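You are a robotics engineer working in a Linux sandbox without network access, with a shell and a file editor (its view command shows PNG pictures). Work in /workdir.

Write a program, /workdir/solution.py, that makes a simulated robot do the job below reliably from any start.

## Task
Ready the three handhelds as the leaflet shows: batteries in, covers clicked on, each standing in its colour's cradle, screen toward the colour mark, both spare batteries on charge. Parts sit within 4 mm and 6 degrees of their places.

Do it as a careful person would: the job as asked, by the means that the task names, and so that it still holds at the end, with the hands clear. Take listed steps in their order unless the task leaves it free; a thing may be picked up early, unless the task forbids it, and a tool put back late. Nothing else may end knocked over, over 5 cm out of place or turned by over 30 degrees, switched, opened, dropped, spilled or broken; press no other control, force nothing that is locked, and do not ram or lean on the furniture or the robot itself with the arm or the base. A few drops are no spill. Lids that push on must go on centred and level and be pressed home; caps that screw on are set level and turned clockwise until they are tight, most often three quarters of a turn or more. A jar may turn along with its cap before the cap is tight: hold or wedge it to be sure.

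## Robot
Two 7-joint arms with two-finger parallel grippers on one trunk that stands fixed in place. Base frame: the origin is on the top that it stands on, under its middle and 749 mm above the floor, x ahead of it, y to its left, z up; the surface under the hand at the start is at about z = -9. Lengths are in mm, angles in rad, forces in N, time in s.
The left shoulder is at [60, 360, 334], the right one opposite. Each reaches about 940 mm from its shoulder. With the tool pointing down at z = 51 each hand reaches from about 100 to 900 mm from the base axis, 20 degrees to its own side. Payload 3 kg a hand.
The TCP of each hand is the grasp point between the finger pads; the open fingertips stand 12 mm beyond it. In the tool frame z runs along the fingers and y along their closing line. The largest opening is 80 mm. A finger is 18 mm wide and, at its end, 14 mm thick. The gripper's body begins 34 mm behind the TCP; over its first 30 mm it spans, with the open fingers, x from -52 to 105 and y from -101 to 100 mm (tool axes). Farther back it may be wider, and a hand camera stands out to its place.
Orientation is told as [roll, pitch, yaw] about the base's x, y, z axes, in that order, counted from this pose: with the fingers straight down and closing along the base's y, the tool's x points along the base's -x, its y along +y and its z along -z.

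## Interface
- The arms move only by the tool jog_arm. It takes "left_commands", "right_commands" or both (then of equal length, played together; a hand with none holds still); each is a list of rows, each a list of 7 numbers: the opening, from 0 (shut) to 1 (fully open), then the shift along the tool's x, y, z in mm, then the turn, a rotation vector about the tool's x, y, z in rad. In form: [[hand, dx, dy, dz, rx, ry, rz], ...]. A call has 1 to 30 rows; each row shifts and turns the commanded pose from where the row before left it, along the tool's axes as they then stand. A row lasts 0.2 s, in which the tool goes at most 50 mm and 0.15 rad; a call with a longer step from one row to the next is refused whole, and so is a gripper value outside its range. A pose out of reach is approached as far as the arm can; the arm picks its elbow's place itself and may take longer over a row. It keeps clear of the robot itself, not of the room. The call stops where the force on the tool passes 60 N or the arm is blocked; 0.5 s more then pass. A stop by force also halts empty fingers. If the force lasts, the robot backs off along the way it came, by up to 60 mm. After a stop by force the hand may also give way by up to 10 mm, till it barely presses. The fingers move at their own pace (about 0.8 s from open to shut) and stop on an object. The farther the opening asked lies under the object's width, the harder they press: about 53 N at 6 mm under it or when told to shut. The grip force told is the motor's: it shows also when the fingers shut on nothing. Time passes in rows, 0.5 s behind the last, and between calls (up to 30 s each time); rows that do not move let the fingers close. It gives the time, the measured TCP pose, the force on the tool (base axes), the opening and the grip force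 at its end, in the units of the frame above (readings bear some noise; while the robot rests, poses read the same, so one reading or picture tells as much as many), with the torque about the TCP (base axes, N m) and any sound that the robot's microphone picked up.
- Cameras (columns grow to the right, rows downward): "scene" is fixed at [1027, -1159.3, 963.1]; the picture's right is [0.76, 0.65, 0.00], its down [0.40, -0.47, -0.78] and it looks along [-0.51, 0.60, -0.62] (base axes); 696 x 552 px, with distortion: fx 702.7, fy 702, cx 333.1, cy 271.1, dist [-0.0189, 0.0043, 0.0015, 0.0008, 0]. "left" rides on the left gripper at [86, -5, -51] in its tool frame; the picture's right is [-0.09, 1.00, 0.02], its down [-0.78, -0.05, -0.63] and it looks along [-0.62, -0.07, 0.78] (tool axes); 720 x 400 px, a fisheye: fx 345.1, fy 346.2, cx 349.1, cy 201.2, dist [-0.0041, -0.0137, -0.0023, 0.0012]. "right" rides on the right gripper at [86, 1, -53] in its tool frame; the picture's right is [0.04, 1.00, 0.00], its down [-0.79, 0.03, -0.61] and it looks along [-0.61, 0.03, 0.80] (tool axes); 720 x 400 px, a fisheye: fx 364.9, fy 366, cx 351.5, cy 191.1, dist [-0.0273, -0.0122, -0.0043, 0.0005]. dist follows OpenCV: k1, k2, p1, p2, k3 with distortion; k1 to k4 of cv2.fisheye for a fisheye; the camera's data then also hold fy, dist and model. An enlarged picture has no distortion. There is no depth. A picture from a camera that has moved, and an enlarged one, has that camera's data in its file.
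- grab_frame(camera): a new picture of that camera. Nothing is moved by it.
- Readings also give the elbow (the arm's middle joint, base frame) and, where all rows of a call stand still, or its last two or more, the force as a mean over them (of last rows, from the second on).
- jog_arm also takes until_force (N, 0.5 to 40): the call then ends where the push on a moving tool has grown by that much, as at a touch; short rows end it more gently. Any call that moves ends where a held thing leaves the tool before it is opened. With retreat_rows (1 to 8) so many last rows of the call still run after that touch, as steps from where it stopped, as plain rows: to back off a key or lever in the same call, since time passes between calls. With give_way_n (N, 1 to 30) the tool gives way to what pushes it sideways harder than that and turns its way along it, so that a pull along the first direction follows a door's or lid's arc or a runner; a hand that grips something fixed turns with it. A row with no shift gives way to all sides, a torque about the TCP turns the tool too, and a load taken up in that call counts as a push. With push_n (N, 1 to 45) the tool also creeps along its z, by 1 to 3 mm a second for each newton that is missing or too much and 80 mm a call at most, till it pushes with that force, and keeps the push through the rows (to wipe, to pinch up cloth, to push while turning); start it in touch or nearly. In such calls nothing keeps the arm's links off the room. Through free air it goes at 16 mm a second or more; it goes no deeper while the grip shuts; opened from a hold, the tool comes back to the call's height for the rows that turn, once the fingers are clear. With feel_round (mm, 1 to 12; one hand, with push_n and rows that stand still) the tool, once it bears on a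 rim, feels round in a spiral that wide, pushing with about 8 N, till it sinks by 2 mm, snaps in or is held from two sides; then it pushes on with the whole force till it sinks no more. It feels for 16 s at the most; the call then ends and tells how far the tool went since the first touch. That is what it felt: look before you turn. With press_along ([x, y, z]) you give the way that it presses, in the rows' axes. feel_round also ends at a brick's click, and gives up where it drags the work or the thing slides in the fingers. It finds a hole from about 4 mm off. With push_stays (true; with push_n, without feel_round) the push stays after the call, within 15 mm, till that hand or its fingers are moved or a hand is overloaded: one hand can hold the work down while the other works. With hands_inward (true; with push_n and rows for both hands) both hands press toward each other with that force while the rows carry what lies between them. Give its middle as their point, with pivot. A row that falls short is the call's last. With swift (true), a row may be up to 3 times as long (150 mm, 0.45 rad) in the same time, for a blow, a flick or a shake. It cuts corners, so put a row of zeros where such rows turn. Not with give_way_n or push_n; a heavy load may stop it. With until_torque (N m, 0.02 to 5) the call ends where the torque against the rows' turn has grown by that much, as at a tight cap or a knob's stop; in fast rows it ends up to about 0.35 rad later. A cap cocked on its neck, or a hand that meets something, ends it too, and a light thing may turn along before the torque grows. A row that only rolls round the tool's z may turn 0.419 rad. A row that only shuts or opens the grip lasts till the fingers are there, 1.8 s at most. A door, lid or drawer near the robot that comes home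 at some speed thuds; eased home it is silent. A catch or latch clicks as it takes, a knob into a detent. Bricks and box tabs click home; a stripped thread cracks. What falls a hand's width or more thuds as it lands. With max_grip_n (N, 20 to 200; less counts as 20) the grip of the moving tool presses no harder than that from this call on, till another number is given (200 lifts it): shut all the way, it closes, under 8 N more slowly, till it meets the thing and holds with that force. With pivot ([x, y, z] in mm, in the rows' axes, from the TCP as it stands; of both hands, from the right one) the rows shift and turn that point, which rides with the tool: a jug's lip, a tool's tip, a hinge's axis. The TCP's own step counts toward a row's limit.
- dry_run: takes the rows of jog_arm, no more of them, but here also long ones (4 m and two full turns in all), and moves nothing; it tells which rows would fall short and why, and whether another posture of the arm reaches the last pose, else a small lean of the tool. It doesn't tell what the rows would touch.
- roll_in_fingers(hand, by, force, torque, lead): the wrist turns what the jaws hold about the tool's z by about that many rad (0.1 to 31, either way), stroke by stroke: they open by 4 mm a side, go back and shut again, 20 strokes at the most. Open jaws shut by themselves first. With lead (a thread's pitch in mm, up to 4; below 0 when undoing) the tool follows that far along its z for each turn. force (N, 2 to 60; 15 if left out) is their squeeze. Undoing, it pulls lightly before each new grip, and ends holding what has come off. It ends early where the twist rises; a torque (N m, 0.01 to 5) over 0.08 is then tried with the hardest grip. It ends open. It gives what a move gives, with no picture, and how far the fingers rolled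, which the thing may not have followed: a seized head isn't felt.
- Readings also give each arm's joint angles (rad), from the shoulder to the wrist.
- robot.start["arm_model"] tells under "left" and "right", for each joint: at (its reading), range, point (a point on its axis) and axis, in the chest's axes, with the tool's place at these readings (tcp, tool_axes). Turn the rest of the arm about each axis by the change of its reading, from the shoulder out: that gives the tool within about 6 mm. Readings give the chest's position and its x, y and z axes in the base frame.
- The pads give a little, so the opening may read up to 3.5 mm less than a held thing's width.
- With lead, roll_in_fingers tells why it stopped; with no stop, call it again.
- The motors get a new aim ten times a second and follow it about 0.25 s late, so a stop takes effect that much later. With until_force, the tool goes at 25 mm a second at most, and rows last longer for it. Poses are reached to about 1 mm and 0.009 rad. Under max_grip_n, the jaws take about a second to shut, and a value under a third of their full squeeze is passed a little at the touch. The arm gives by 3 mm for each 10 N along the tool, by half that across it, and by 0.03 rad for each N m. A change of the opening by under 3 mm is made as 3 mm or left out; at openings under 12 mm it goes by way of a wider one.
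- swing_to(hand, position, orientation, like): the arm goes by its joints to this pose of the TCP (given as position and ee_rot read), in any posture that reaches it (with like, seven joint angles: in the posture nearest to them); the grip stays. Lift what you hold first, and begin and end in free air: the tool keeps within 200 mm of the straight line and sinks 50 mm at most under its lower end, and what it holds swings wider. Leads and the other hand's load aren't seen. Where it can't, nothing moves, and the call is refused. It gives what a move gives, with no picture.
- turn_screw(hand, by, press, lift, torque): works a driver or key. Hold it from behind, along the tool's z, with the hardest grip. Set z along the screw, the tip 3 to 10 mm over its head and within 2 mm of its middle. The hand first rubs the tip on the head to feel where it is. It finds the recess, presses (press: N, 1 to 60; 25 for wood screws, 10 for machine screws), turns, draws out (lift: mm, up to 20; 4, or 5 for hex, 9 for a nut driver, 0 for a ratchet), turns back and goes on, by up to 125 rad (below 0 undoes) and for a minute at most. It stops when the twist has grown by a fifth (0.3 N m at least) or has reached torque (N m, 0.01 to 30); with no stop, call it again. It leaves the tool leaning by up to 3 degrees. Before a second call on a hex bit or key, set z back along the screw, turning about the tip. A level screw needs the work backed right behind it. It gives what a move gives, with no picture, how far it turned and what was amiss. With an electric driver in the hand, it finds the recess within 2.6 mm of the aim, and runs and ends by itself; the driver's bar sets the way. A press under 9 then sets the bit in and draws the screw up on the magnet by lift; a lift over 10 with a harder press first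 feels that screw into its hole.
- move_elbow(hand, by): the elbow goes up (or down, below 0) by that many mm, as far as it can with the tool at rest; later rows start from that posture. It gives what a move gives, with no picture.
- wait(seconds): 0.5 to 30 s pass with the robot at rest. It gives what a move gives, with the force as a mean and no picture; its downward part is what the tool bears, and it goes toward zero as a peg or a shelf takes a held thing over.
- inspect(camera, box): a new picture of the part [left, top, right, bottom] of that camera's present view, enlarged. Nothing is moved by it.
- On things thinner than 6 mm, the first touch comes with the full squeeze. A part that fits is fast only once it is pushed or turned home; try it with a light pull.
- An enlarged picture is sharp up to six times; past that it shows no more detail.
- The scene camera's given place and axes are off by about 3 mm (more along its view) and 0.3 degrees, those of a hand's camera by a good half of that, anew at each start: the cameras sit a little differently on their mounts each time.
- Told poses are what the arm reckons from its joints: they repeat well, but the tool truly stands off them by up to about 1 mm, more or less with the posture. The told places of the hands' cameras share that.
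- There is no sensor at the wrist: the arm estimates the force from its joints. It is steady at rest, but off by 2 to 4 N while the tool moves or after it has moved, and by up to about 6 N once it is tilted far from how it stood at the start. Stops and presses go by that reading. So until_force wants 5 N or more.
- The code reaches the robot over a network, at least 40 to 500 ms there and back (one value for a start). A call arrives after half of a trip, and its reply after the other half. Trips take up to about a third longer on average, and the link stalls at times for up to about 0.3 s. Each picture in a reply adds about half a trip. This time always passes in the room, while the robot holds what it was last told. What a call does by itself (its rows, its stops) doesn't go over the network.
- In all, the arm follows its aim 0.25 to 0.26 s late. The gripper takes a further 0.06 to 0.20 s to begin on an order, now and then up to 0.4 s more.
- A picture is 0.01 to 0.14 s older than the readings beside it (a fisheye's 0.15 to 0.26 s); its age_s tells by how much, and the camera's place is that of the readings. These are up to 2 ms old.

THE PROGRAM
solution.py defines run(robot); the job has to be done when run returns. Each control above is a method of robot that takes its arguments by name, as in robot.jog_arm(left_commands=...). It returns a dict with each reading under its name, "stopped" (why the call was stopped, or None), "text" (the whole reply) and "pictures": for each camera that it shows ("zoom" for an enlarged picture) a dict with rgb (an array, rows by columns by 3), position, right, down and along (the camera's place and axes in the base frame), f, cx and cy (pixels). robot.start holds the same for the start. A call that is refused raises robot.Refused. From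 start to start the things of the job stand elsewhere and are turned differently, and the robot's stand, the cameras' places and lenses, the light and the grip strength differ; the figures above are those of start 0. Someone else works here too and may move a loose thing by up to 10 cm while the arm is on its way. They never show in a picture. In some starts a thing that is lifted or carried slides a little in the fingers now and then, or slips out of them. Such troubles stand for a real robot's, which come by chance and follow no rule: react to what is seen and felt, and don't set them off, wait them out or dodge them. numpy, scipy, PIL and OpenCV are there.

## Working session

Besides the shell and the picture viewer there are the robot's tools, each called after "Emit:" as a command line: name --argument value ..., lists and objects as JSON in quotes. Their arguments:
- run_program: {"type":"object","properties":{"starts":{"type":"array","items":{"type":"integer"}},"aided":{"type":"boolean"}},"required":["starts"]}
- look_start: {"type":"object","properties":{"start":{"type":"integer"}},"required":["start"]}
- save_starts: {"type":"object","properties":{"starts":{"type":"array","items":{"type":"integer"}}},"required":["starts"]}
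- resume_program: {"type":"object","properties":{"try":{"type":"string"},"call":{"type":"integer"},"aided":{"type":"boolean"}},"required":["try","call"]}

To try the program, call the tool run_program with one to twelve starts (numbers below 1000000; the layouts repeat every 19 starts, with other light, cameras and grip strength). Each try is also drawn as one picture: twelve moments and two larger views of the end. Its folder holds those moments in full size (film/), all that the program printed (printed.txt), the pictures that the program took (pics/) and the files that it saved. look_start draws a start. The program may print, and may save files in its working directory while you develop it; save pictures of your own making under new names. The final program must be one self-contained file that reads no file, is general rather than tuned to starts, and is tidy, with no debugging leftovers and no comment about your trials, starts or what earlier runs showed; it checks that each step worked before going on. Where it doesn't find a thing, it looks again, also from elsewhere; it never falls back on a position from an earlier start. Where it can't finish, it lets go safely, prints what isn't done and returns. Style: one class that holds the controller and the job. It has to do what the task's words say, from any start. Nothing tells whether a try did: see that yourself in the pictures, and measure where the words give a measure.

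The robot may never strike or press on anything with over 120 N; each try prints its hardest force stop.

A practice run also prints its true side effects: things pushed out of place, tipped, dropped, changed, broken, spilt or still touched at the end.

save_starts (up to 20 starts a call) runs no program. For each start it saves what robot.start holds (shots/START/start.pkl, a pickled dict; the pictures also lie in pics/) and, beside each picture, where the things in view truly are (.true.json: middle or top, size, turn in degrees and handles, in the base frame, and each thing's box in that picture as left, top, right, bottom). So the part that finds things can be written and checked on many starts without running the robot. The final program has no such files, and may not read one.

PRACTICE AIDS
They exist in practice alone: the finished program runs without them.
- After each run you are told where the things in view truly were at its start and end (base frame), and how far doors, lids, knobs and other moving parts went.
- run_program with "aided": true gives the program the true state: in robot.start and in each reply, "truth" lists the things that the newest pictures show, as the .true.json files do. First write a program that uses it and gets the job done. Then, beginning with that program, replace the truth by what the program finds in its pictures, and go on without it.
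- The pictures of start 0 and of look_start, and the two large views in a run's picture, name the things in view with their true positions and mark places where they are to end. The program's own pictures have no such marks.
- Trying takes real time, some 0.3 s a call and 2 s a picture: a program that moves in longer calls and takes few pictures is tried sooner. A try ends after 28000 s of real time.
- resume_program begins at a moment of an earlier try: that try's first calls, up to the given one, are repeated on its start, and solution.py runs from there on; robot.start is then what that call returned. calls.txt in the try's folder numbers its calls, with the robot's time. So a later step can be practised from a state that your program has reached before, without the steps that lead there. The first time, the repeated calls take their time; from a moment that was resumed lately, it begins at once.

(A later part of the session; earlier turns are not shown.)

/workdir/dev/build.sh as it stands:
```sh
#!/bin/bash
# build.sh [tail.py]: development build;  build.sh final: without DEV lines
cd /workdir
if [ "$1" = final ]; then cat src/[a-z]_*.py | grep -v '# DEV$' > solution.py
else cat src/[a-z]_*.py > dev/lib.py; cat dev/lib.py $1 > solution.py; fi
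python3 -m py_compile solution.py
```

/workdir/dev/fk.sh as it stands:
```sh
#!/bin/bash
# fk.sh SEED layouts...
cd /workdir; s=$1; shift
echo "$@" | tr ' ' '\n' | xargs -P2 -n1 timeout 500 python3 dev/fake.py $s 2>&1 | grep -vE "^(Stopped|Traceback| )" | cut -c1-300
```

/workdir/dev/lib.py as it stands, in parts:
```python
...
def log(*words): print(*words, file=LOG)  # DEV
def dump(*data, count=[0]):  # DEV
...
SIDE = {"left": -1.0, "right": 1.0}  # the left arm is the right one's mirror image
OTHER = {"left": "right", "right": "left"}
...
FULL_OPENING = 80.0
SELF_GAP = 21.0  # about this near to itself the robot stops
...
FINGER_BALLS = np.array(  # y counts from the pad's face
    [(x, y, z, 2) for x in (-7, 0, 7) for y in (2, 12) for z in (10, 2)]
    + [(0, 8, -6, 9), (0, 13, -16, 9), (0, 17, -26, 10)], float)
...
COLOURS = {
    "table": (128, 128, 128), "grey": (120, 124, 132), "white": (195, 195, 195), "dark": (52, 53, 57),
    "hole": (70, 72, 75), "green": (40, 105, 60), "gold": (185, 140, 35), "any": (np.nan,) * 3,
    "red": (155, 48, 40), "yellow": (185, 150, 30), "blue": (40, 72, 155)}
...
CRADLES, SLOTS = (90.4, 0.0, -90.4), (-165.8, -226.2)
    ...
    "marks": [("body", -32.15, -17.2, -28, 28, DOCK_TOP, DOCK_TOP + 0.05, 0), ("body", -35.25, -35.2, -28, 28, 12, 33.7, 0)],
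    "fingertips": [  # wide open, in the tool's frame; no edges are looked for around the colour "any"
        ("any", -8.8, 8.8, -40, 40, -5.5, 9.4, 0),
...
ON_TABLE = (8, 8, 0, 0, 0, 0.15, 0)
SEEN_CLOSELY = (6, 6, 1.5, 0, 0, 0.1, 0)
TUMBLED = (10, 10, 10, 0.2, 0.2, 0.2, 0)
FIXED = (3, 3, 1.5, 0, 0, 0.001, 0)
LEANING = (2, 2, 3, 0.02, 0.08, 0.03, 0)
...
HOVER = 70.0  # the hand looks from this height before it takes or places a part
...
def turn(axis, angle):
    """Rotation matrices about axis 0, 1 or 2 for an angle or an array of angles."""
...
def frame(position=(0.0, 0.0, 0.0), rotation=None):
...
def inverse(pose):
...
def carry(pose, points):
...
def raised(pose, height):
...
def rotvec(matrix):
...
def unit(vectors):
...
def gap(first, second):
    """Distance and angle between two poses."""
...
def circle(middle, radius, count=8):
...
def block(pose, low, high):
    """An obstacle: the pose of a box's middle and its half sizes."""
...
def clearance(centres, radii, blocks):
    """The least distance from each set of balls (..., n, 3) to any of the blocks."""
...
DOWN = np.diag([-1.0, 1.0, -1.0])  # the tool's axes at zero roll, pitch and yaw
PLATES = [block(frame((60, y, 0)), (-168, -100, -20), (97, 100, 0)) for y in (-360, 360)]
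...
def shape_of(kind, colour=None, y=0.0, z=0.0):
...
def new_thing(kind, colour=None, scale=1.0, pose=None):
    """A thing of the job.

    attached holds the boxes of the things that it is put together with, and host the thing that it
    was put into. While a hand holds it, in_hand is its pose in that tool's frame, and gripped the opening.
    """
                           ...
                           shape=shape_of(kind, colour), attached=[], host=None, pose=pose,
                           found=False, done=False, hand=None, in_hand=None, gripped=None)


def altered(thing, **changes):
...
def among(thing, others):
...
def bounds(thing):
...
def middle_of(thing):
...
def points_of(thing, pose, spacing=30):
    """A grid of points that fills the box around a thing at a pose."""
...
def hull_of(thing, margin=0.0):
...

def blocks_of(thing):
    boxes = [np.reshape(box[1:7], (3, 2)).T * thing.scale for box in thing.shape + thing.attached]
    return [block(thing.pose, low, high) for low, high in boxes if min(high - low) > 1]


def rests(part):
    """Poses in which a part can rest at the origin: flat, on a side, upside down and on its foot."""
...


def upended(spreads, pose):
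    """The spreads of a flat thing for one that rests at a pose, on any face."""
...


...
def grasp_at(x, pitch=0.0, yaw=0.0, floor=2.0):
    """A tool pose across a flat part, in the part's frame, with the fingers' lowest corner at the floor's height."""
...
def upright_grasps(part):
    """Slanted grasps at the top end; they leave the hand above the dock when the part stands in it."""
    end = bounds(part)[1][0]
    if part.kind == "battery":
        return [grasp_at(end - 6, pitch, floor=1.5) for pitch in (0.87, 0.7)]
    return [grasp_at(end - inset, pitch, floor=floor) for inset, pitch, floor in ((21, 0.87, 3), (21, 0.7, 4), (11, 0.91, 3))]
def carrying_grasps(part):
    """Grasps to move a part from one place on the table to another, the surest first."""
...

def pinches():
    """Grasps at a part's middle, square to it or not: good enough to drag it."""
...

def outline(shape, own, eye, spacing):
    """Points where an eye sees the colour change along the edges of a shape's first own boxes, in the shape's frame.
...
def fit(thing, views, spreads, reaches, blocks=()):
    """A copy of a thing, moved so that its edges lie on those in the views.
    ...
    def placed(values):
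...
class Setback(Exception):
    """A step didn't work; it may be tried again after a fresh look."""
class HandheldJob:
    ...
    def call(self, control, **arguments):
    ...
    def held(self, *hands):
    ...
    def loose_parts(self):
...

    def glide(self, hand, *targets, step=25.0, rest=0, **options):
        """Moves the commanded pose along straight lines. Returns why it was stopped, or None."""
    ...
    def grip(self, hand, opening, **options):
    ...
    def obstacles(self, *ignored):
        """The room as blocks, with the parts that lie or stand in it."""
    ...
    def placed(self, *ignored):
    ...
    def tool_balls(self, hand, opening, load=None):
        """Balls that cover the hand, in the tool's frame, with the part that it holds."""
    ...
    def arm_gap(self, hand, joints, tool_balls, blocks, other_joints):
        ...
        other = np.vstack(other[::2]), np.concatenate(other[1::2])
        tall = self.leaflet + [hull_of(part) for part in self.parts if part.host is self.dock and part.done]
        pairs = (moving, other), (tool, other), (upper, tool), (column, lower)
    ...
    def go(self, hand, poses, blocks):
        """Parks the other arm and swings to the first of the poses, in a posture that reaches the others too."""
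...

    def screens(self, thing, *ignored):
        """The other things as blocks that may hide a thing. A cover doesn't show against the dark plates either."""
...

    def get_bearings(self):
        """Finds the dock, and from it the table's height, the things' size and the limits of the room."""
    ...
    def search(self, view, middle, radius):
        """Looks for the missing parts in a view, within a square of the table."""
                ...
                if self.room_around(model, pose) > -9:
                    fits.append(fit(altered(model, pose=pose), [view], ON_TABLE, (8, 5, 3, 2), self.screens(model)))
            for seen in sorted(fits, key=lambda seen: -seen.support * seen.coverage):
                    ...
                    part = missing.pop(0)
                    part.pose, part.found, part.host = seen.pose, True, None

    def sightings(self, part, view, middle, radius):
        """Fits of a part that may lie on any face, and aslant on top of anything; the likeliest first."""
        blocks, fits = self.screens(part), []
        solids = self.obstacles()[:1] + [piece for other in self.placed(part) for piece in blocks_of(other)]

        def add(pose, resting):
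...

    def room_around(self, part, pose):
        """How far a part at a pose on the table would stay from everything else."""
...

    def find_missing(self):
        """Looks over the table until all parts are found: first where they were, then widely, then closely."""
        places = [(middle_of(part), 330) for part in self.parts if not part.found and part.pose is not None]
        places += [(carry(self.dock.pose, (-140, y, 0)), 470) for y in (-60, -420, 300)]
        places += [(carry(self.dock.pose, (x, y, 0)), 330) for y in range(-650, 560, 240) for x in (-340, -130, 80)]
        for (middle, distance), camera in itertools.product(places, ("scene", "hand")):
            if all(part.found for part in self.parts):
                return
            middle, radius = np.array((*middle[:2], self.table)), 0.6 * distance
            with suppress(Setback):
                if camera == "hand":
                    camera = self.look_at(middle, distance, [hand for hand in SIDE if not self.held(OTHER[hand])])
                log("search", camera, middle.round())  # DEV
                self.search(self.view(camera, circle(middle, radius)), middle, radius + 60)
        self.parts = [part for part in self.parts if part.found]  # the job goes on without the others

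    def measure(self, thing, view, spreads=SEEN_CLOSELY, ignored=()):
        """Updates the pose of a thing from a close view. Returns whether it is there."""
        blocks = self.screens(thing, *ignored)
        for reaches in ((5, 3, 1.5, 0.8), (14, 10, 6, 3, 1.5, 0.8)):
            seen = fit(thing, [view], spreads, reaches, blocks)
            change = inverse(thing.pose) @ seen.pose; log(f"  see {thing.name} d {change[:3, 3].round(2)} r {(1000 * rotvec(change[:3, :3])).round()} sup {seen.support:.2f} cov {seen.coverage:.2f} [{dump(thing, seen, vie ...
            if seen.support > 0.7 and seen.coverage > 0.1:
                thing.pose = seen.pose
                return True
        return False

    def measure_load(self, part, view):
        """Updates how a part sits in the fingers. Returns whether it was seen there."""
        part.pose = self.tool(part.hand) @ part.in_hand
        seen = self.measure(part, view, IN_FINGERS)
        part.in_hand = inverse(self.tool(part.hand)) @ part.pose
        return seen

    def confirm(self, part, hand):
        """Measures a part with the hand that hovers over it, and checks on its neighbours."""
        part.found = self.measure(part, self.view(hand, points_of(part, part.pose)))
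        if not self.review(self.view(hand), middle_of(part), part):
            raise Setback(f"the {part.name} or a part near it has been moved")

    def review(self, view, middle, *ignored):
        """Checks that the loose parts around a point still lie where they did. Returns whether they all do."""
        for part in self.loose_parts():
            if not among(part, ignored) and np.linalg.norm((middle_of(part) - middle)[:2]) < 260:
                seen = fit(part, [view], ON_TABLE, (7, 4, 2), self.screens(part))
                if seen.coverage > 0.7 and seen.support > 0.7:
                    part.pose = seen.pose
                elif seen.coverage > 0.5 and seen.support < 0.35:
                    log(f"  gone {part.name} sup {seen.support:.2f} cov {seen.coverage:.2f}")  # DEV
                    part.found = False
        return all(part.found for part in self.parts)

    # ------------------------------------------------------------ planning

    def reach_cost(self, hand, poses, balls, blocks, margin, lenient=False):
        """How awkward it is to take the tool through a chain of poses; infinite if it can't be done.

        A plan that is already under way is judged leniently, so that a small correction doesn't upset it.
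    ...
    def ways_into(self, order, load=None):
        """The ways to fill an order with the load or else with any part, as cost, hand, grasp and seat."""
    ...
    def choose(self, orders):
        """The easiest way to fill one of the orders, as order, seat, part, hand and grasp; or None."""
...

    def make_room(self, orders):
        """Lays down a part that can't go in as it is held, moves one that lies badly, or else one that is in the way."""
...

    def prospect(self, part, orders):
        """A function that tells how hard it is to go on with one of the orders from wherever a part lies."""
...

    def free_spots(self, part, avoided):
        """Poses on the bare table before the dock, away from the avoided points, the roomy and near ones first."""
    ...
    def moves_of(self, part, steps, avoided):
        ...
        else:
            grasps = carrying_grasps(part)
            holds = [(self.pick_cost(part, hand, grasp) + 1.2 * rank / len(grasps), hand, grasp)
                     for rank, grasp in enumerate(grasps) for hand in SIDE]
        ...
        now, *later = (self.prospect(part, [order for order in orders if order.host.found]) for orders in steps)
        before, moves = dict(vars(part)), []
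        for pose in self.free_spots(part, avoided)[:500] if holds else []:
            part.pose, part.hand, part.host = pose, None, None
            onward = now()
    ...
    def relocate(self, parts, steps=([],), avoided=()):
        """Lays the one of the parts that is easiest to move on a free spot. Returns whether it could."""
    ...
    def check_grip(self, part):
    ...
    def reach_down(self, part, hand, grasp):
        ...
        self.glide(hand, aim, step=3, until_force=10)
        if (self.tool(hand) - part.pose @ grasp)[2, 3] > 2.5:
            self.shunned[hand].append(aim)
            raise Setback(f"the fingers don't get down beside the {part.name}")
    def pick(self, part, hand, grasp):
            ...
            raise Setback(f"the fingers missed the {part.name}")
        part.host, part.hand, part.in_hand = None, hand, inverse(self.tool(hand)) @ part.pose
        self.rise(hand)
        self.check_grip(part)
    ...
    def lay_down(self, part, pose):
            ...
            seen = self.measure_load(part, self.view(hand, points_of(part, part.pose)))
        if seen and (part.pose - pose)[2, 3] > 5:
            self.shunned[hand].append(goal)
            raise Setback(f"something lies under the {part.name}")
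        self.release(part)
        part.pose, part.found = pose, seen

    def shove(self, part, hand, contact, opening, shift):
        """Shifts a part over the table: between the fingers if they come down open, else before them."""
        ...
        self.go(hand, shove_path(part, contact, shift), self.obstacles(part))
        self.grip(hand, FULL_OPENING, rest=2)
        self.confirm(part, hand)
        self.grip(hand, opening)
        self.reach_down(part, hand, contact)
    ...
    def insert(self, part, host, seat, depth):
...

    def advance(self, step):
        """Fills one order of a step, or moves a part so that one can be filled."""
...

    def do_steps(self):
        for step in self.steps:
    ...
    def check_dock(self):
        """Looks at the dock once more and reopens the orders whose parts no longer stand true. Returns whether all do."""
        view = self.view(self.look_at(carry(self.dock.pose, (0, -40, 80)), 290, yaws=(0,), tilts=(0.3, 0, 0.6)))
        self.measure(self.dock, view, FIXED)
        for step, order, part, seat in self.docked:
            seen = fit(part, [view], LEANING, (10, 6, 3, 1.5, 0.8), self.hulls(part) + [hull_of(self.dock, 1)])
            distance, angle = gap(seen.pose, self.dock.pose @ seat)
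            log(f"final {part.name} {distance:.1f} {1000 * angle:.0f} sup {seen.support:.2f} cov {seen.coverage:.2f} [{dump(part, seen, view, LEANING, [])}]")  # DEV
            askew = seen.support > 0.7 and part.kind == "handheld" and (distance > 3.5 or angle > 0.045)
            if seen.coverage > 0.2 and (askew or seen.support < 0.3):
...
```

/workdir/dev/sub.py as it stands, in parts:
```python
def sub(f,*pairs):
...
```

```bash
cd /workdir && cp -r src /tmp/src_before_tumble && cat > /tmp/e.py <<'EOF'
exec(open('dev/sub.py').read())
sub('c_shapes','''    "fingertips": [''','''    "tabletop": [],
    "fingertips": [''')
# ---- things
sub('e_things','''found=False, done=False, hand=None''','''found=False, resting=True, done=False, hand=None''',
'''    was put into. While a hand''','''    was put into. It is resting if one of its faces lies on the table.
    While a hand''',
'''def blocks_of(thing):
    boxes = [np.reshape(box[1:7], (3, 2)).T * thing.scale for box in thing.shape + thing.attached]''',
'''def blocks_of(thing, colours=COLOURS):
    boxes = [np.reshape(box[1:7], (3, 2)).T * thing.scale for box in thing.shape + thing.attached if box[0] in colours]''')
cut('e_things','def rests','def upended','''def grounded(part, rotation):
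    """The pose in which a part, turned about its foot, touches the plane z = 0."""
    foot = frame((bounds(part)[0][0], 0, 0))
    pose = foot @ frame(rotation=rotation) @ inverse(foot)
    return raised(pose, -points_of(part, pose)[:, 2].min())


def rests(part):
    """Poses in which a part can rest: flat, on a side, upside down and on its foot."""
    quarters = {"battery": 2, "cover": 3, "handheld": 4}[part.kind]  # the others look the same
    return [grounded(part, rotation) for rotation in (*turn(0, np.arange(quarters) * np.pi / 2), turn(1, -np.pi / 2))]


def is_upside_down(part):
    return part.in_hand[2, 2] > 0 if part.hand else part.pose[2, 2] < -0.6


def lying_frame(part):
    """The frame, in a part's own, that is to its side now up what its own is to its top."""
    return frame((0, 0, bounds(part)[1][2]), turn(0, np.pi)) if is_upside_down(part) else frame()


def level_frame(part):
    """A level frame under the middle of a part, square to its edges."""
    edge = part.pose[:2, np.abs(part.pose[2, :3]).argmin()]
    return frame((*middle_of(part)[:2], points_of(part, part.pose)[:, 2].min()), turn(2, np.arctan2(edge[1], edge[0])))


''')
sub('e_things','''    if part.kind == "battery":
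        return [grasp_at(end - 6''','''    if part.kind != "handheld":
        return [grasp_at(end - 6''')
cut('e_things','def pinches',None,'''def pinches(part):
    """Grasps at a part's middle, square to it or not: good enough to drag it."""
    level = inverse(part.pose) @ level_frame(part)
    return [level @ grasp_at(0, pitch, yaw, 6) for pitch in (0, 0.45, -0.42, 1.0) for yaw in np.arange(24) * np.pi / 12]


def pushes_along(part, way, floor):
    """Tool poses, in a part's frame, with the shut fingers just behind it on the line through its middle."""
    fingers, level = np.vstack([FINGER_BALLS, FINGER_BALLS * (1, -1, 1, 1)]), level_frame(part)
    shifts = -np.outer(np.arange(130), way)
    for yaw, pitch in itertools.product(np.arange(4) * np.pi / 2, (0, 0.3, -0.3, 0.7)):
        tool = level @ grasp_at(0, pitch, yaw, floor)
        room = clearance(shifts[:, None] + carry(tool, fingers[:, :3]), fingers[:, 3], [hull_of(part)])
        yield inverse(part.pose) @ frame(shifts[(room > 4).argmax()]) @ tool


def shove_path(part, contact, shift):
    """The tool's poses as it comes down on a part from the free side and shifts it over the table."""
    begin = part.pose @ contact
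    return [frame(30 * unit(shift)) @ raised(begin, HOVER), raised(begin, bounds(part)[1][2] + 12), begin, frame(shift) @ begin]
''')
sub('e_vision','''def outline''','''def veil(eye, pose, half):
    """A small copy of a block right before an eye: it hides whatever is seen against that block."""
    return frame(0.9 * (eye - pose[:3, 3])) @ pose, 0.1 * half


def outline''')
# ---- looking
cut('g_look','    def screens','    def get_bearings','''    def screens(self, thing, view, *ignored):
        """The other things as blocks that may hide a thing in a view. A cover doesn't show against dark ones either."""
        others = self.placed(thing, *ignored)
        blocks = [piece for other in others for piece in blocks_of(other)]
        blocks += [hull_of(part, 2) for part in self.parts if part.hand and part is not thing]
        if thing.kind == "cover":
            darks = PLATES + [piece for other in others for piece in blocks_of(other, ["dark"])]
            blocks += [veil(view.camera[:3, 3], pose, half + 2) for pose, half in darks]
        return blocks

    def look_at(self, point, distance, hands=tuple(SIDE), yaws=(0, 1.57, -1.57), tilts=(0.5, 0.1)):
        """Takes a hand's camera to a place from which it sees the point. Returns that hand."""
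        blocks, hands = self.obstacles(), [hand for hand in hands if not self.held(OTHER[hand])]
        for away in (distance, 1.35 * distance):
            options = []
            for hand, yaw, tilt in itertools.product(hands, yaws, tilts):
                rotation = self.dock.pose[:3, :3] @ turn(2, yaw) @ turn(1, tilt) @ DOWN
                pose = frame(point - rotation @ carry(self.mount[hand], (0, -0.08 * away, away)), rotation)
                cost = self.reach_cost(hand, [pose], self.tool_balls(hand, FULL_OPENING, self.held(hand)), blocks, 30)
                options.append((cost + np.dot(gap(pose, self.tool(hand)), (0.001, 0.3)) - tilt, hand, pose))
            cost, hand, pose = min(options, key=lambda option: option[0])
            if np.isfinite(cost):
                self.go(hand, [pose], blocks)
                self.call("wait", seconds=0.8)
                return hand
        raise Setback("no hand can look there")

''')
sub('g_look','(8, 5, 3, 2), self.screens(model))','(8, 5, 3, 2), self.screens(model, view))',
'part.pose, part.found, part.host = seen.pose, True, None','part.pose, part.found, part.resting, part.host = seen.pose, True, True, None',
'''        blocks, fits = self.screens(part), []
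        solids = self.obstacles()[:1] + [piece for other in self.placed(part) for piece in blocks_of(other)]
''','''        blocks, fits = self.screens(part, view), []
        solids = self.obstacles(*self.parts) + [piece for other in self.placed(part) for piece in blocks_of(other)]
''','''    def room_around''','''    def examine(self, part, glimpses):
        """Looks closely at the first two places where a part seems to lie, to tell whether and how it does."""
        places = []
        for glimpse in glimpses:
            if glimpse.support > 0.45 and all(np.linalg.norm(middle_of(glimpse) - place) > 45 for place in places):
                places.append(middle_of(glimpse))
        for place in places[:2]:
            view = self.view(self.look_at(place, 190 + place[2] - self.table), circle(place, 110))
            fits = self.sightings(part, view, place, 40)
            fits and log(f"  examine {part.name} {middle_of(fits[0]).round()} up {fits[0].pose[2, :3].round(2)} resting {fits[0].resting} sup {fits[0].support:.2f} cov {fits[0].coverage:.2f} [{dump(part, fits[0], view, TUMBLED, self.screens(part, view))}]")  # DEV
            if fits and fits[0].support > 0.68:
                part.pose, part.found, part.resting, part.host = fits[0].pose, True, fits[0].resting, None
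                return

    def room_around''')
cut('g_look','    def find_missing','    def measure_load','''    def find_missing(self):
        """Looks over the table until all parts are found: first where they were, then widely, then closely.

        A part that was lost, or that a whole round doesn't find, may have tumbled; it is looked for in any pose.
        """
        doubtful = [part for part in self.parts if not part.found and part.pose is not None]
        wide = [(carry(self.dock.pose, (-140, y, 0)), 470) for y in (-60, -420, 300)]
        places = [(middle_of(part), 330) for part in doubtful] + wide
        places += [(carry(self.dock.pose, (x, y, 0)), 330) for y in range(-650, 560, 240) for x in (-340, -130, 80)]
        for (count, (middle, distance)), camera in itertools.product(enumerate(places + wide), ("scene", "hand")):
            if all(part.found for part in self.parts) or self.fallen_parts():  # a fallen part may hide another
                return
            middle, radius = np.array((*middle[:2], self.table)), 0.6 * distance
            missing = [part for part in (doubtful if count < len(places) else self.parts) if not part.found]
            with suppress(Setback):
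                view = self.view(self.look_at(middle, distance) if camera == "hand" else camera, circle(middle, radius))
                log("search", camera, middle.round())  # DEV
                self.search(view, middle, radius + 60)
                for part in missing:
                    if part.found or camera == "hand":
                        self.examine(part, [altered(part, support=1)] if part.found
                                     else self.sightings(part, view, middle, radius + 60))
        self.parts = [part for part in self.parts if part.found]  # the job goes on without the others

    def measure(self, thing, view, spreads=SEEN_CLOSELY, ignored=()):
        """Updates the pose of a thing from a close view. Returns whether it is there."""
        blocks = self.screens(thing, view, *ignored)
        seen = fit(thing, [view], spreads, (5, 3, 1.5, 0.8), blocks)
        if seen.support < 0.85:
            wider = fit(thing, [view], spreads, (14, 10, 6, 3, 1.5, 0.8), blocks)
            seen = wider if wider.support > seen.support + 0.05 else seen
        change = inverse(thing.pose) @ seen.pose; log(f"  see {thing.name} d {change[:3, 3].round(2)} r {(1000 * rotvec(change[:3, :3])).round()} sup {seen.support:.2f} cov {seen.coverage:.2f} [{dump(thing, seen, view, spreads, blocks)}]")  # DEV
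        there = seen.support > (0.7 if thing.resting else 0.62) and seen.coverage > 0.1
        if there:
            thing.pose = seen.pose
        return there

''')
cut('g_look','    def confirm',None,'''    def confirm(self, part, hand):
        """Measures a part with the hand that hovers over it, and checks on its neighbours."""
        spreads = upended(SEEN_CLOSELY, part.pose) if part.resting else TUMBLED
        part.found = self.measure(part, self.view(hand, points_of(part, part.pose)), spreads)
        if part.resting and abs(level_frame(part)[2, 3] - self.table) > 4.5:
            part.found = False
        if not (self.review(self.view(hand), middle_of(part), part) and part.found):
            raise Setback(f"the {part.name} or a part near it has been moved")

    def review(self, view, middle, *ignored):
        """Checks that the loose parts around a point still lie where they did. Returns whether they all do."""
        near = [part for part in self.loose_parts()
                if part.resting and not among(part, ignored) and np.linalg.norm((middle_of(part) - middle)[:2]) < 260]
        for part in near:
            seen = fit(part, [view], upended(ON_TABLE, part.pose), (7, 4, 2), self.screens(part, view))
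            if seen.coverage > 0.7 and seen.support > 0.7:
                part.pose = seen.pose
            elif seen.coverage > 0.5 and seen.support < 0.35:
                log(f"  gone {part.name} sup {seen.support:.2f} cov {seen.coverage:.2f}")  # DEV
                part.found = False
        return all(part.found for part in near)

''')
sub('f_arm','''    def glide(self''','''    def fallen_parts(self):
        """The loose parts that lie aslant, on top of something, or on a narrow face."""
        return [part for part in self.loose_parts() if not part.host and not (part.resting and abs(part.pose[2, 2]) > 0.9)]

    def glide(self''','''[hull_of(part) for part in self.parts if part.host is self.dock and part.done]''',
'''[hull_of(part) for part in self.placed() if part.pose[2, 0] > 0.9]''')
# ---- planning
cut('h_plan','    def make_room','    def prospect','''    def make_room(self, orders, needed=()):
        """Lays down a part that can't go in as it is held, moves one that lies badly, or else one that is in the way."""
        load, needed, blocked = self.held(*SIDE), list(needed), []
        for order in orders:
            reachable = self.ways_into(order)
            needed += order.parts if reachable else [order.host]
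            blocked += [] if reachable else [(order.host.pose @ order.seats[0])[:3, 3]]
        needed = [part for part in self.loose_parts() if among(part, needed)]
        blocked += [middle_of(part) for part in needed]
        later = [step for step in self.steps if not any(among(order, orders) for order in step)]
        if self.relocate([load] if load else needed, [orders, *later]):
            return
        if not load and any(self.tip_over(part) or self.shove_out(part) for part in needed if not part.host):
            return
        nearness = [(min((distance for distance in np.linalg.norm(middle_of(part) - blocked, axis=1) if distance > 1),
                         default=np.inf), part) for part in self.loose_parts() if blocked]
        neighbours = [part for distance, part in sorted(nearness, key=lambda pair: pair[0]) if distance < 180]
        if not any(self.relocate([part], avoided=blocked) for part in ([load] if load else neighbours)):
            self.self_gap, self.shunned = max(self.self_gap - 4, SELF_GAP - 8), {hand: [] for hand in SIDE}
            for part in needed:
                part.found = part.host is not None
            raise Setback("no hand gets at the parts")

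    def touches(self, part, contacts, opening):
        """The few easiest of the ways to set the fingers at a part, as hand, contact and opening."""
        blocks, ways = self.obstacles(), [(hand, contact, opening) for hand, contact in itertools.product(SIDE, contacts)]
        costs = [self.reach_cost(hand, [part.pose @ contact], self.tool_balls(hand, opening), blocks, 1.5)
                 for hand, contact, _ in ways]
        return [ways[index] for index in np.argsort(costs)[:6] if np.isfinite(costs[index])]

    def shove_best(self, part, plans):
        """Carries out the easiest of the plans, each a bonus, a touch and a shift. Returns whether one can be done."""
        blocks = self.obstacles(part)
        costs = [self.reach_cost(hand, shove_path(part, contact, shift), self.tool_balls(hand, opening), blocks, 1.5) - bonus
                 for bonus, (hand, contact, opening), shift in plans]
        if not np.isfinite(min(costs, default=np.inf)):
            return False
        _, touch, shift = plans[np.argmin(costs)]
        self.shove(part, *touch, shift)
        return True

    def tip_over(self, part):
        """Pushes a part that stands on a side so that it lies right side up. Returns whether it could."""
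        way, height = unit(part.pose[:3, 2] * (-1, -1, 0)), np.ptp(points_of(part, part.pose)[:, 2])
        if abs(part.pose[2, 1]) < 0.8 or self.room_around(part, frame(0.7 * height * way) @ part.pose) < 0:
            return False
        touches = self.touches(part, pushes_along(part, way, height - 10), 0)
        return self.shove_best(part, [(0, touch, 0.8 * height * way) for touch in touches])

    def shove_out(self, part):
        """Drags or pushes a part that no hand can lift toward more room. Returns whether it could."""
        fixtures, middle = self.obstacles(*self.loose_parts())[1:], carry(self.dock.pose, (-150, -60, 0))

        def room(shift):
            return self.room_around(part, frame(shift) @ part.pose)

        def ease(shift):
            place = middle_of(part) + shift
            return (min(clearance(place[None], 0, fixtures), 170) - 0.2 * np.linalg.norm(place - middle)
                    + 2 * min(room(shift), 45))

        plans, drags, tightest = [], self.touches(part, pinches(part), FULL_OPENING), min(room(0) - 2, -8)
        for way in circle(0, 1, 12):
            penalty, way = 0.5 + 4 * np.abs(way[:2]).min(), level_frame(part)[:3, :3] @ way
            shifts = [shift for shift in np.outer((50, 90, 130), way) if ease(shift) > ease(0) + 15
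                      and all(room(share * shift) > tightest + share * (8 - tightest) for share in np.linspace(0.2, 1, 6))]
            pushes = self.touches(part, pushes_along(part, way, 3), 0) if shifts else []
            for shift in shifts:
                bonus = (ease(shift) - ease(0)) / 40
                plans += [(bonus, touch, shift) for touch in drags] + [(bonus - penalty, touch, shift) for touch in pushes]
        return self.shove_best(part, plans)

''')
sub('h_plan','''            grasps = carrying_grasps(part)
''','''            grasps = lying_frame(part) @ carrying_grasps(part)
''','''        before, moves = dict(vars(part)), []
        for pose in self.free_spots(part, avoided)[:500] if holds else []:
''','''        before, moves = dict(vars(part)), []
        for pose in [spot @ lying_frame(part) for spot in self.free_spots(part, avoided)[:500]] if holds else []:
''','def free_spots(self, part, avoided):','def free_spots(self, part, avoided=()):')
sub('h_plan','[spot @ lying_frame(part) for spot in','[place @ lying_frame(part) for place in')
# ---- handling
sub('i_handle','''        part.host, part.hand, part.in_hand = None, hand, inverse(self.tool(hand)) @ part.pose
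''','''        part.host, part.resting, part.hand, part.in_hand = None, False, hand, inverse(self.tool(hand)) @ part.pose
''','[2, 3] > 2.5:\n            self.shunned','[2, 3] > (2.5 if part.resting else 5):\n            self.shunned',
'''        if seen and (part.pose - pose)[2, 3] > 5:
''','''        height = (part.pose - pose)[2, 3]
        if seen and height > 9:
''','''        part.pose, part.found = pose, seen
''','''        part.pose, part.resting = pose, np.abs(pose[2, :3]).max() > 0.999
        part.found = seen and height < 4 and part.resting
''','''        self.grip(hand, FULL_OPENING, rest=2)
        self.search(self.view(hand), middle_of(part), 100)
''','''        self.grip(hand, FULL_OPENING)
''')
# ---- job
cut('j_job','    def advance','    def do_steps','''    def turning_order(self, part):
        """An order to stand an upside-down part on the table. A cover is to lean, so that it comes down right side up."""
        standing = grounded(part, turn(1, (0.17 if part.kind == "cover" else 0) - np.pi / 2))
        return SimpleNamespace(name="turning over", parts=[part], grasps=lying_frame(part) @ upright_grasps(part),
                               host=altered(new_thing("tabletop", pose=frame()), found=True),
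                               seats=[place @ standing for place in self.free_spots(part)[:80]])

    def advance(self, step):
        """Fills one order of a step, or moves a part so that one can be filled."""
        self.find_missing()
        import pickle; pickle.dump(({k: v for k, v in vars(self).items() if k not in ("robot", "lenses", "reading")}, {k: v for k, v in self.reading.items() if k != "pictures"}), open(f"state{int(self.reading['clock']):04d}.pkl", "wb"))  # DEV
        load = self.held(*SIDE)
        if self.fallen_parts():
            self.make_room([], self.fallen_parts())
            return
        overturned = [part for part in ([load] if load else self.loose_parts()) if is_upside_down(part)]
        orders = [self.turning_order(overturned[0])] if overturned else [order for order in step if order.host.found]
        plan = self.choose(orders)
        if not plan:
            self.make_room(orders)
            return
        order, seat, part, hand, grasp = plan
        if not part.hand:
            self.pick(part, hand, grasp)
        if overturned:
            self.lay_down(part, seat)
            return
        self.insert(part, order.host, seat, order.depth)
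        step[:] = [other for other in step if other is not order]
        self.self_gap = SELF_GAP
        if order.host is self.dock:
            self.docked.append((step, order, part, seat))

''')
sub('j_job','''            distance, angle = gap(seen.pose, self.dock.pose @ seat)
            log(f"final {part.name} {distance:.1f} {1000 * angle:.0f} sup''','''            lean = np.linalg.norm(carry(seen.pose - self.dock.pose @ seat, bounds(part)[1] * (1, 0, 0.5))[:2])
            log(f"final {part.name} {lean:.1f} sup''','''(distance > 3.5 or angle > 0.045)''','lean > 6')
EOF
python3 /tmp/e.py; dev/build.sh; dev/fk.sh 0 11 1; cat > /tmp/t.py <<'EOF'
import sys; sys.path.insert(0,'/workdir/dev')
from st import *
import fits,re
for d in sorted(glob.glob('/workdir/runs/025*')):
    run=os.path.basename(d); out=[]
    for l in open(d+'/log.txt'):
        if l.startswith('final'):
            n=int(re.findall(r'\[(\d+)\]',l)[0]); part,_,view,_,_=fits.load(run,n); part.shape=shape_of(part.kind,part.colour); j=load(run)
            seen=fit(part,[view],LEANING,(10,6,3,1.5,.8),[hull_of(j.dock,1)])
            top=carry(inverse(j.dock.pose)@seen.pose,bounds(part)[1]*(1,0,0)+(0,0,part.shape[0][6]*part.scale/2))
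            out.append(f"{top[0]:.1f},{min((top[1]-y*part.scale for y in CRADLES+SLOTS),key=abs):.1f}/{seen.support:.2f}")
    print(run,*out)
EOF
python3 /tmp/t.py
```

```text
11 40s left 0 maxpick 3.4 ryel rcov rbat SB:at_the_parts DRAGbat []
1 90s left 0 maxpick 2.8 rbat rcov DRAGcov ryel rred rblu []
025_start41 -0.8,1.6/0.78 -0.5,1.0/0.64 -0.8,1.4/0.70 -0.8,1.0/0.66 -0.5,1.2/0.42
025_start42 -1.5,-0.6/0.82 -1.7,-0.6/0.77 -1.9,-1.2/0.81 -1.5,0.1/0.45 -1.1,-1.1/0.56
025_start43 -1.7,1.1/0.87 -1.6,0.8/0.82 -1.7,0.3/0.78 -2.1,-0.8/0.78 -1.6,0.2/0.73
025_start44 3.6,0.7/0.90 2.5,-0.7/0.62 2.7,0.2/0.71 2.1,-0.1/0.91 2.2,0.3/0.58
025_start47
025_start49 -3.2,-0.0/0.80 -3.5,-0.9/0.73 -2.7,-0.1/0.91 -2.3,1.0/0.72 -1.9,0.4/0.47
025_start50 1.4,-0.5/0.80 1.5,0.4/0.75 2.1,-0.4/0.81 1.1,0.1/0.69 1.4,-0.6/0.42
025_start54 1.8,0.0/0.84 1.6,-0.3/0.58 1.6,-0.4/0.70 1.8,1.0/0.97 1.7,0.3/0.36
025_start55 -1.0,0.2/0.72 0.3,0.4/0.73 0.1,0.8/0.80 -0.1,0.3/0.80 -0.2,-0.6/0.58
025_start56 -1.0,0.5/0.80 -1.0,0.6/0.88 -1.6,-0.3/0.80 -0.9,0.7/0.85 -0.9,0.8/0.93
025_start57 0.5,-1.1/0.77 2.1,-0.3/0.70 1.4,-0.4/0.88 1.2,-0.3/0.98 1.6,-0.7/0.32
025_start58
```

```bash
cd /workdir && for d in runs/025*; do grep -B2 -m1 ^final $d/log.txt | grep "see dock"; done; cat > /tmp/e.py <<'EOF'
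exec(open('dev/sub.py').read())
sub('j_job','''        view = self.view(self.look_at(carry(self.dock.pose, (0, -40, 80)), 290, yaws=(0,), tilts=(0.3, 0, 0.6)))
        self.measure(self.dock, view, FIXED)
        for step, order, part, seat in self.docked:
''','''        hand = self.look_at(carry(self.dock.pose, (0, -70, 80)), 290, yaws=(0,), tilts=(0.4, 0.2, 0))
        self.measure(self.dock, self.view(hand, points_of(self.dock, self.dock.pose)), FIXED)
        for step, order, part, seat in self.docked:
            view = self.view(hand, points_of(part, part.pose))
''')
EOF
python3 /tmp/e.py; cat > dev/probe_fall.py <<'EOF'

class Clumsy(HandheldJob):
    """Practice only: lets parts fall in mid air, as a slip would."""
    def pick(self, part, hand, grasp):
        super().pick(part, hand, grasp)
        if not hasattr(self, "rng"):
            self.rng = np.random.default_rng(int(abs(self.robot.start["pictures"]["scene"]["position"][0]) * 10)); self.todo = {"battery": 1, "cover": 1, "handheld": 2}; self.last = None
        if self.todo[part.kind] and part is not self.last:
            self.todo[part.kind] -= 1; rng = self.rng; self.last = part
            for _ in range(400):
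                mid = carry(self.dock.pose, (rng.uniform(-200, -60), rng.uniform(-300, 250), rng.uniform(90, 200)))
                pitch, roll = rng.uniform(-.8, .8), rng.uniform(-.3, .3)
                if part.kind == "battery": mid = middle_of(self.parts[rng.integers(3)]) + (*rng.normal(0, 15, 2), rng.uniform(70, 120))
                if part.kind == "handheld": roll = rng.choice((-1, 1)) * rng.uniform(0.9, 1.5)
                pose = frame(mid, turn(2, rng.uniform(-3, 3)) @ turn(1, pitch) @ turn(0, roll) @ DOWN)
                if np.isfinite(self.reach_cost(hand, [pose], self.tool_balls(hand, 80, part), self.obstacles(), 30)): break
            self.go(hand, [pose], self.obstacles())
            self.check_grip(part)
            self.grip(hand, 80, rest=8); part.hand = None; part.found = False
            raise Setback(f"PRACTICE DROP {part.name}")

def run(robot):
    Clumsy(robot).run()
EOF
dev/build.sh dev/probe_fall.py
```

```text
  see dock d [-1.51 -0.59 -0.65] r [0. 0. 0.] sup 0.99 cov 0.23 [60]
  see dock d [-1.59 -0.17 -0.17] r [ 0.  0. -0.] sup 0.95 cov 0.36 [66]
  see dock d [-2.65 -0.73 -0.28] r [0. 0. 0.] sup 0.78 cov 0.34 [59]
  see dock d [ 3.18 -0.02  0.04] r [ 0.  0. -0.] sup 0.85 cov 0.31 [61]
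  see dock d [-3.35 -0.04 -0.21] r [ 0.  0. -0.] sup 0.92 cov 0.27 [61]
  see dock d [ 0.09 -0.26 -1.14] r [0. 0. 0.] sup 0.88 cov 0.34 [67]
  see dock d [ 2.44 -0.36  0.56] r [0. 0. 1.] sup 0.91 cov 0.31 [61]
  see dock d [-1.48 -1.08  0.41] r [0. 0. 0.] sup 0.77 cov 0.16 [63]
  see dock d [-1.39 -0.58 -0.34] r [0. 0. 0.] sup 0.65 cov 0.64 [65]
  see dock d [-1.39 -0.58 -0.33] r [0. 0. 0.] sup 0.65 cov 0.64 [66]
  see dock d [ 1.81 -0.07 -1.11] r [0. 0. 0.] sup 0.87 cov 0.30 [64]
```

Emit:
run_program --starts '[3,5,9,10,12,13]' --aided true

```text
start 3: the program ran to its end; ended at 1881 s after 1141 calls; force stops 0; side effects: none; picture: runs/028_start3/film.png
truly, at the start (base frame, mm): red handheld middle [140.0, 1.0, 10.0], turned 2.0 degrees; battery middle [302.0, -241.0, 2.0], turned 115.0 degrees; yellow handheld middle [200.0, -140.0, 10.0], turned 91.0 degrees; battery middle [237.0, -358.0, 2.0], turned 173.0 degrees; blue handheld middle [293.0, 31.0, 10.0], turned -87.0 degrees; battery middle [341.0, -98.0, 2.0], turned -24.0 degrees; battery middle [296.0, 224.0, 2.0], turned 1.0 degrees; battery middle [411.0, -466.0, 2.0], turned 66.0 degrees; battery cover middle [415.0, 354.0, 3.0], turned 77.0 degrees; battery cover middle [200.0, 133.0, 3.0], turned 38.0 degrees; battery cover middle [399.0, -323.0, 3.0], turned 85.0 degrees; leaflet middle [655.0, 71.0, 139.0], turned -93.0 degrees
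truly, at the end (base frame, mm): red handheld middle [423.0, 117.0, 87.0], turned 93.0 degrees; battery middle [120.0, -270.0, 2.0], turned -75.0 degrees; yellow handheld middle [426.0, 25.0, 87.0], turned 93.0 degrees; battery middle [434.0, -203.0, 37.0], turned -87.0 degrees; blue handheld middle [431.0, -65.0, 87.0], turned 93.0 degrees; battery cover middle [430.0, 117.0, 75.0], turned -87.0 degrees; battery cover middle [433.0, 26.0, 75.0], turned -87.0 degrees; battery cover middle [438.0, -65.0, 75.0], turned -87.0 degrees
solution.py:921: UserWarning: Gimbal lock detected. Setting third angle to zero since it is not possible to uniquely determine all angles.
  self.swing(hand, joints[(costs + 0.1 * np.clip(20 - self.travel_gap(hand, joints), 0, None)).argmin()])
Stopped, as no hand gets at the parts. Not done: a spare battery.

start 5: the program ran to its end; ended at 1040 s after 588 calls; force stops 0; side effects: none; picture: runs/028_start5/film.png
truly, at the start (base frame, mm): red handheld middle [128.0, 23.0, 8.0], turned -12.0 degrees; battery middle [262.0, -308.0, 0.0], turned 77.0 degrees; yellow handheld middle [265.0, 8.0, 8.0], turned 130.0 degrees; battery middle [456.0, -416.0, 0.0], turned 154.0 degrees; blue handheld middle [296.0, -176.0, 8.0], turned -100.0 degrees; battery middle [294.0, 207.0, 0.0], turned -27.0 degrees; battery middle [511.0, -286.0, 0.0], turned -47.0 degrees; battery middle [313.0, -472.0, 0.0], turned 78.0 degrees; battery cover middle [357.0, -402.0, 1.0], turned -14.0 degrees; battery cover middle [298.0, 315.0, 1.0], turned 37.0 degrees; battery cover middle [420.0, 293.0, 1.0], turned -57.0 degrees; leaflet middle [644.0, 99.0, 137.0], turned -93.0 degrees
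truly, at the end (base frame, mm): red handheld middle [445.0, 113.0, 81.0], turned 88.0 degrees; battery middle [433.0, -136.0, 33.0], turned -92.0 degrees; yellow handheld middle [442.0, 25.0, 81.0], turned 88.0 degrees; blue handheld middle [438.0, -63.0, 81.0], turned 88.0 degrees; battery middle [431.0, -194.0, 33.0], turned -92.0 degrees; battery cover middle [449.0, 24.0, 70.0], turned -92.0 degrees; battery cover middle [445.0, -63.0, 70.0], turned -92.0 degrees

start 9: the program ran to its end; ended at 1380 s after 802 calls; force stops 0; side effects: none; picture: runs/028_start9/film.png
truly, at the start (base frame, mm): red handheld middle [232.0, 133.0, 13.0], turned 45.0 degrees; battery middle [302.0, -199.0, 6.0], turned -161.0 degrees; yellow handheld middle [231.0, 4.0, 13.0], turned -98.0 degrees; battery middle [443.0, -413.0, 6.0], turned -28.0 degrees; blue handheld middle [206.0, -103.0, 13.0], turned 94.0 degrees; battery middle [211.0, -186.0, 6.0], turned -16.0 degrees; battery middle [473.0, 286.0, 6.0], turned -51.0 degrees; battery middle [298.0, -298.0, 6.0], turned 47.0 degrees; battery cover middle [229.0, 324.0, 7.0], turned -33.0 degrees; battery cover middle [254.0, 411.0, 7.0], turned -19.0 degrees; battery cover middle [305.0, -411.0, 7.0], turned 160.0 degrees; leaflet middle [663.0, -32.0, 137.0], turned -93.0 degrees
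truly, at the end (base frame, mm): red handheld middle [420.0, 146.0, 86.0], turned 84.0 degrees; battery middle [382.0, -155.0, 38.0], turned 83.0 degrees; yellow handheld middle [410.0, 60.0, 86.0], turned 84.0 degrees; blue handheld middle [400.0, -26.0, 86.0], turned 84.0 degrees; battery middle [404.0, -27.0, 74.0], turned 84.0 degrees; battery middle [389.0, -97.0, 38.0], turned 83.0 degrees; battery cover middle [417.0, 59.0, 75.0], turned -96.0 degrees; battery cover middle [407.0, -27.0, 75.0], turned -96.0 degrees; battery cover middle [426.0, 145.0, 75.0], turned 84.0 degrees

start 10: the program ran to its end; ended at 534 s after 291 calls; force stops 0; side effects: handheld blue was dropped, not set down; picture: runs/028_start10/film.png
truly, at the start (base frame, mm): red handheld middle [290.0, -175.0, 5.0], turned 91.0 degrees; battery middle [309.0, -491.0, -2.0], turned 1.0 degrees; yellow handheld middle [285.0, -370.0, 5.0], turned 82.0 degrees; battery middle [380.0, -687.0, -2.0], turned -18.0 degrees; blue handheld middle [203.0, -269.0, 5.0], turned 100.0 degrees; battery middle [270.0, 47.0, -2.0], turned -139.0 degrees; battery middle [97.0, -44.0, -2.0], turned 0.0 degrees; battery middle [208.0, -458.0, -2.0], turned 99.0 degrees; battery cover middle [420.0, -630.0, -1.0], turned 64.0 degrees; battery cover middle [439.0, 11.0, -1.0], turned 140.0 degrees; battery cover middle [184.0, -565.0, -1.0], turned 132.0 degrees; leaflet middle [659.0, -320.0, 130.0], turned -100.0 degrees
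truly, at the end (base frame, mm): red handheld middle [301.0, -170.0, 5.0], turned 79.0 degrees; battery middle [295.0, -371.0, 9.0], turned 82.0 degrees; yellow handheld middle [284.0, -369.0, 5.0], turned 82.0 degrees; battery middle [312.0, -172.0, 9.0], turned 79.0 degrees; blue handheld middle [312.0, -74.0, 29.0], turned -126.0 degrees; battery middle [348.0, -253.0, -2.0], turned 21.0 degrees; battery middle [97.0, -44.0, -2.0], turned 0.0 degrees; battery middle [208.0, -458.0, -2.0], turned 99.0 degrees; battery cover middle [420.0, -630.0, -1.0], turned 64.0 degrees; battery cover middle [439.0, 11.0, -1.0], turned 140.0 degrees; battery cover middle [184.0, -565.0, -1.0], turned 132.0 degrees
Stopped, as no hand gets at the parts. Not done: the blue handheld's battery, the red handheld's cover, the yellow handheld's cover, the blue handheld's cover, the red handheld in its cradle, the yellow handheld in its cradle, the blue handheld in its cradle, a spare battery, a spare battery.

start 12: the program ran to its end; ended at 1223 s after 816 calls; force stops 0; side effects: handheld red was dropped, not set down; picture: runs/028_start12/film.png
truly, at the start (base frame, mm): red handheld middle [208.0, 226.0, 10.0], turned 131.0 degrees; battery middle [452.0, -205.0, 2.0], turned 73.0 degrees; yellow handheld middle [294.0, -124.0, 10.0], turned -74.0 degrees; battery middle [84.0, -223.0, 2.0], turned 0.0 degrees; blue handheld middle [305.0, 9.0, 10.0], turned -96.0 degrees; battery middle [231.0, -227.0, 2.0], turned 144.0 degrees; battery middle [378.0, 523.0, 2.0], turned 71.0 degrees; battery middle [320.0, 317.0, 2.0], turned 103.0 degrees; battery cover middle [543.0, -291.0, 3.0], turned 19.0 degrees; battery cover middle [170.0, 476.0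, 3.0], turned 168.0 degrees; battery cover middle [330.0, -290.0, 3.0], turned -61.0 degrees; leaflet middle [682.0, -2.0, 121.0], turned -85.0 degrees
truly, at the end (base frame, mm): red handheld middle [353.0, 79.0, 38.0], turned -7.0 degrees; battery middle [285.0, 92.0, 2.0], turned 75.0 degrees; yellow handheld middle [293.0, -125.0, 10.0], turned -74.0 degrees; battery middle [84.0, -223.0, 2.0], turned 0.0 degrees; blue handheld middle [304.0, 8.0, 10.0], turned -96.0 degrees; battery middle [282.0, -129.0, 14.0], turned -74.0 degrees; battery middle [293.0, 9.0, 14.0], turned -96.0 degrees; battery middle [321.0, 140.0, 2.0], turned 90.0 degrees; battery cover middle [543.0, -291.0, 3.0], turned 19.0 degrees; battery cover middle [170.0, 476.0, 3.0], turned 168.0 degrees; battery cover middle [330.0, -290.0, 3.0], turned -61.0 degrees
Stopped, as the fingers don't get down beside the battery. Not done: the red handheld's battery, the red handheld's cover, the yellow handheld's cover, the blue handheld's cover, the red handheld in its cradle, the yellow handheld in its cradle, the blue handheld in its cradle, a spare battery, a spare battery.

start 13: the program ran to its end; ended at 1592 s after 969 calls; force stops 0; side effects: none; picture: runs/028_start13/film.png
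truly, at the start (base frame, mm): red handheld middle [291.0, -164.0, 14.0], turned -105.0 degrees; battery middle [465.0, -376.0, 5.0], turned -135.0 degrees; yellow handheld middle [267.0, 14.0, 14.0], turned 71.0 degrees; battery middle [319.0, -339.0, 5.0], turned -65.0 degrees; blue handheld middle [168.0, 206.0, 14.0], turned 135.0 degrees; battery middle [210.0, -278.0, 5.0], turned -13.0 degrees; battery middle [113.0, -231.0, 5.0], turned 105.0 degrees; battery middle [412.0, -297.0, 5.0], turned -121.0 degrees; battery cover middle [300.0, 252.0, 6.0], turned 174.0 degrees; battery cover middle [257.0, 386.0, 6.0], turned -155.0 degrees; battery cover middle [365.0, 426.0, 6.0], turned -156.0 degrees; leaflet middle [617.0, -102.0, 128.0], turned -96.0 degrees
truly, at the end (base frame, mm): red handheld middle [287.0, -168.0, 14.0], turned -105.0 degrees; battery middle [459.0, 452.0, 18.0], turned -120.0 degrees; yellow handheld middle [261.0, 9.0, 14.0], turned 73.0 degrees; blue handheld middle [470.0, 445.0, 14.0], turned -120.0 degrees; battery middle [210.0, -278.0, 5.0], turned -13.0 degrees; battery middle [113.0, -231.0, 5.0], turned 105.0 degrees; battery middle [273.0, 6.0, 18.0], turned 73.0 degrees; battery cover middle [275.0, -165.0, 21.0], turned -105.0 degrees; battery cover middle [273.0, 5.0, 21.0], turned -107.0 degrees; battery cover middle [211.0, -52.0, 18.0], turned -42.0 degrees
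Stopped, as no hand gets at the parts. Not done: the blue handheld's cover, the red handheld in its cradle, the yellow handheld in its cradle, the blue handheld in its cradle, a spare battery, a spare battery.
```

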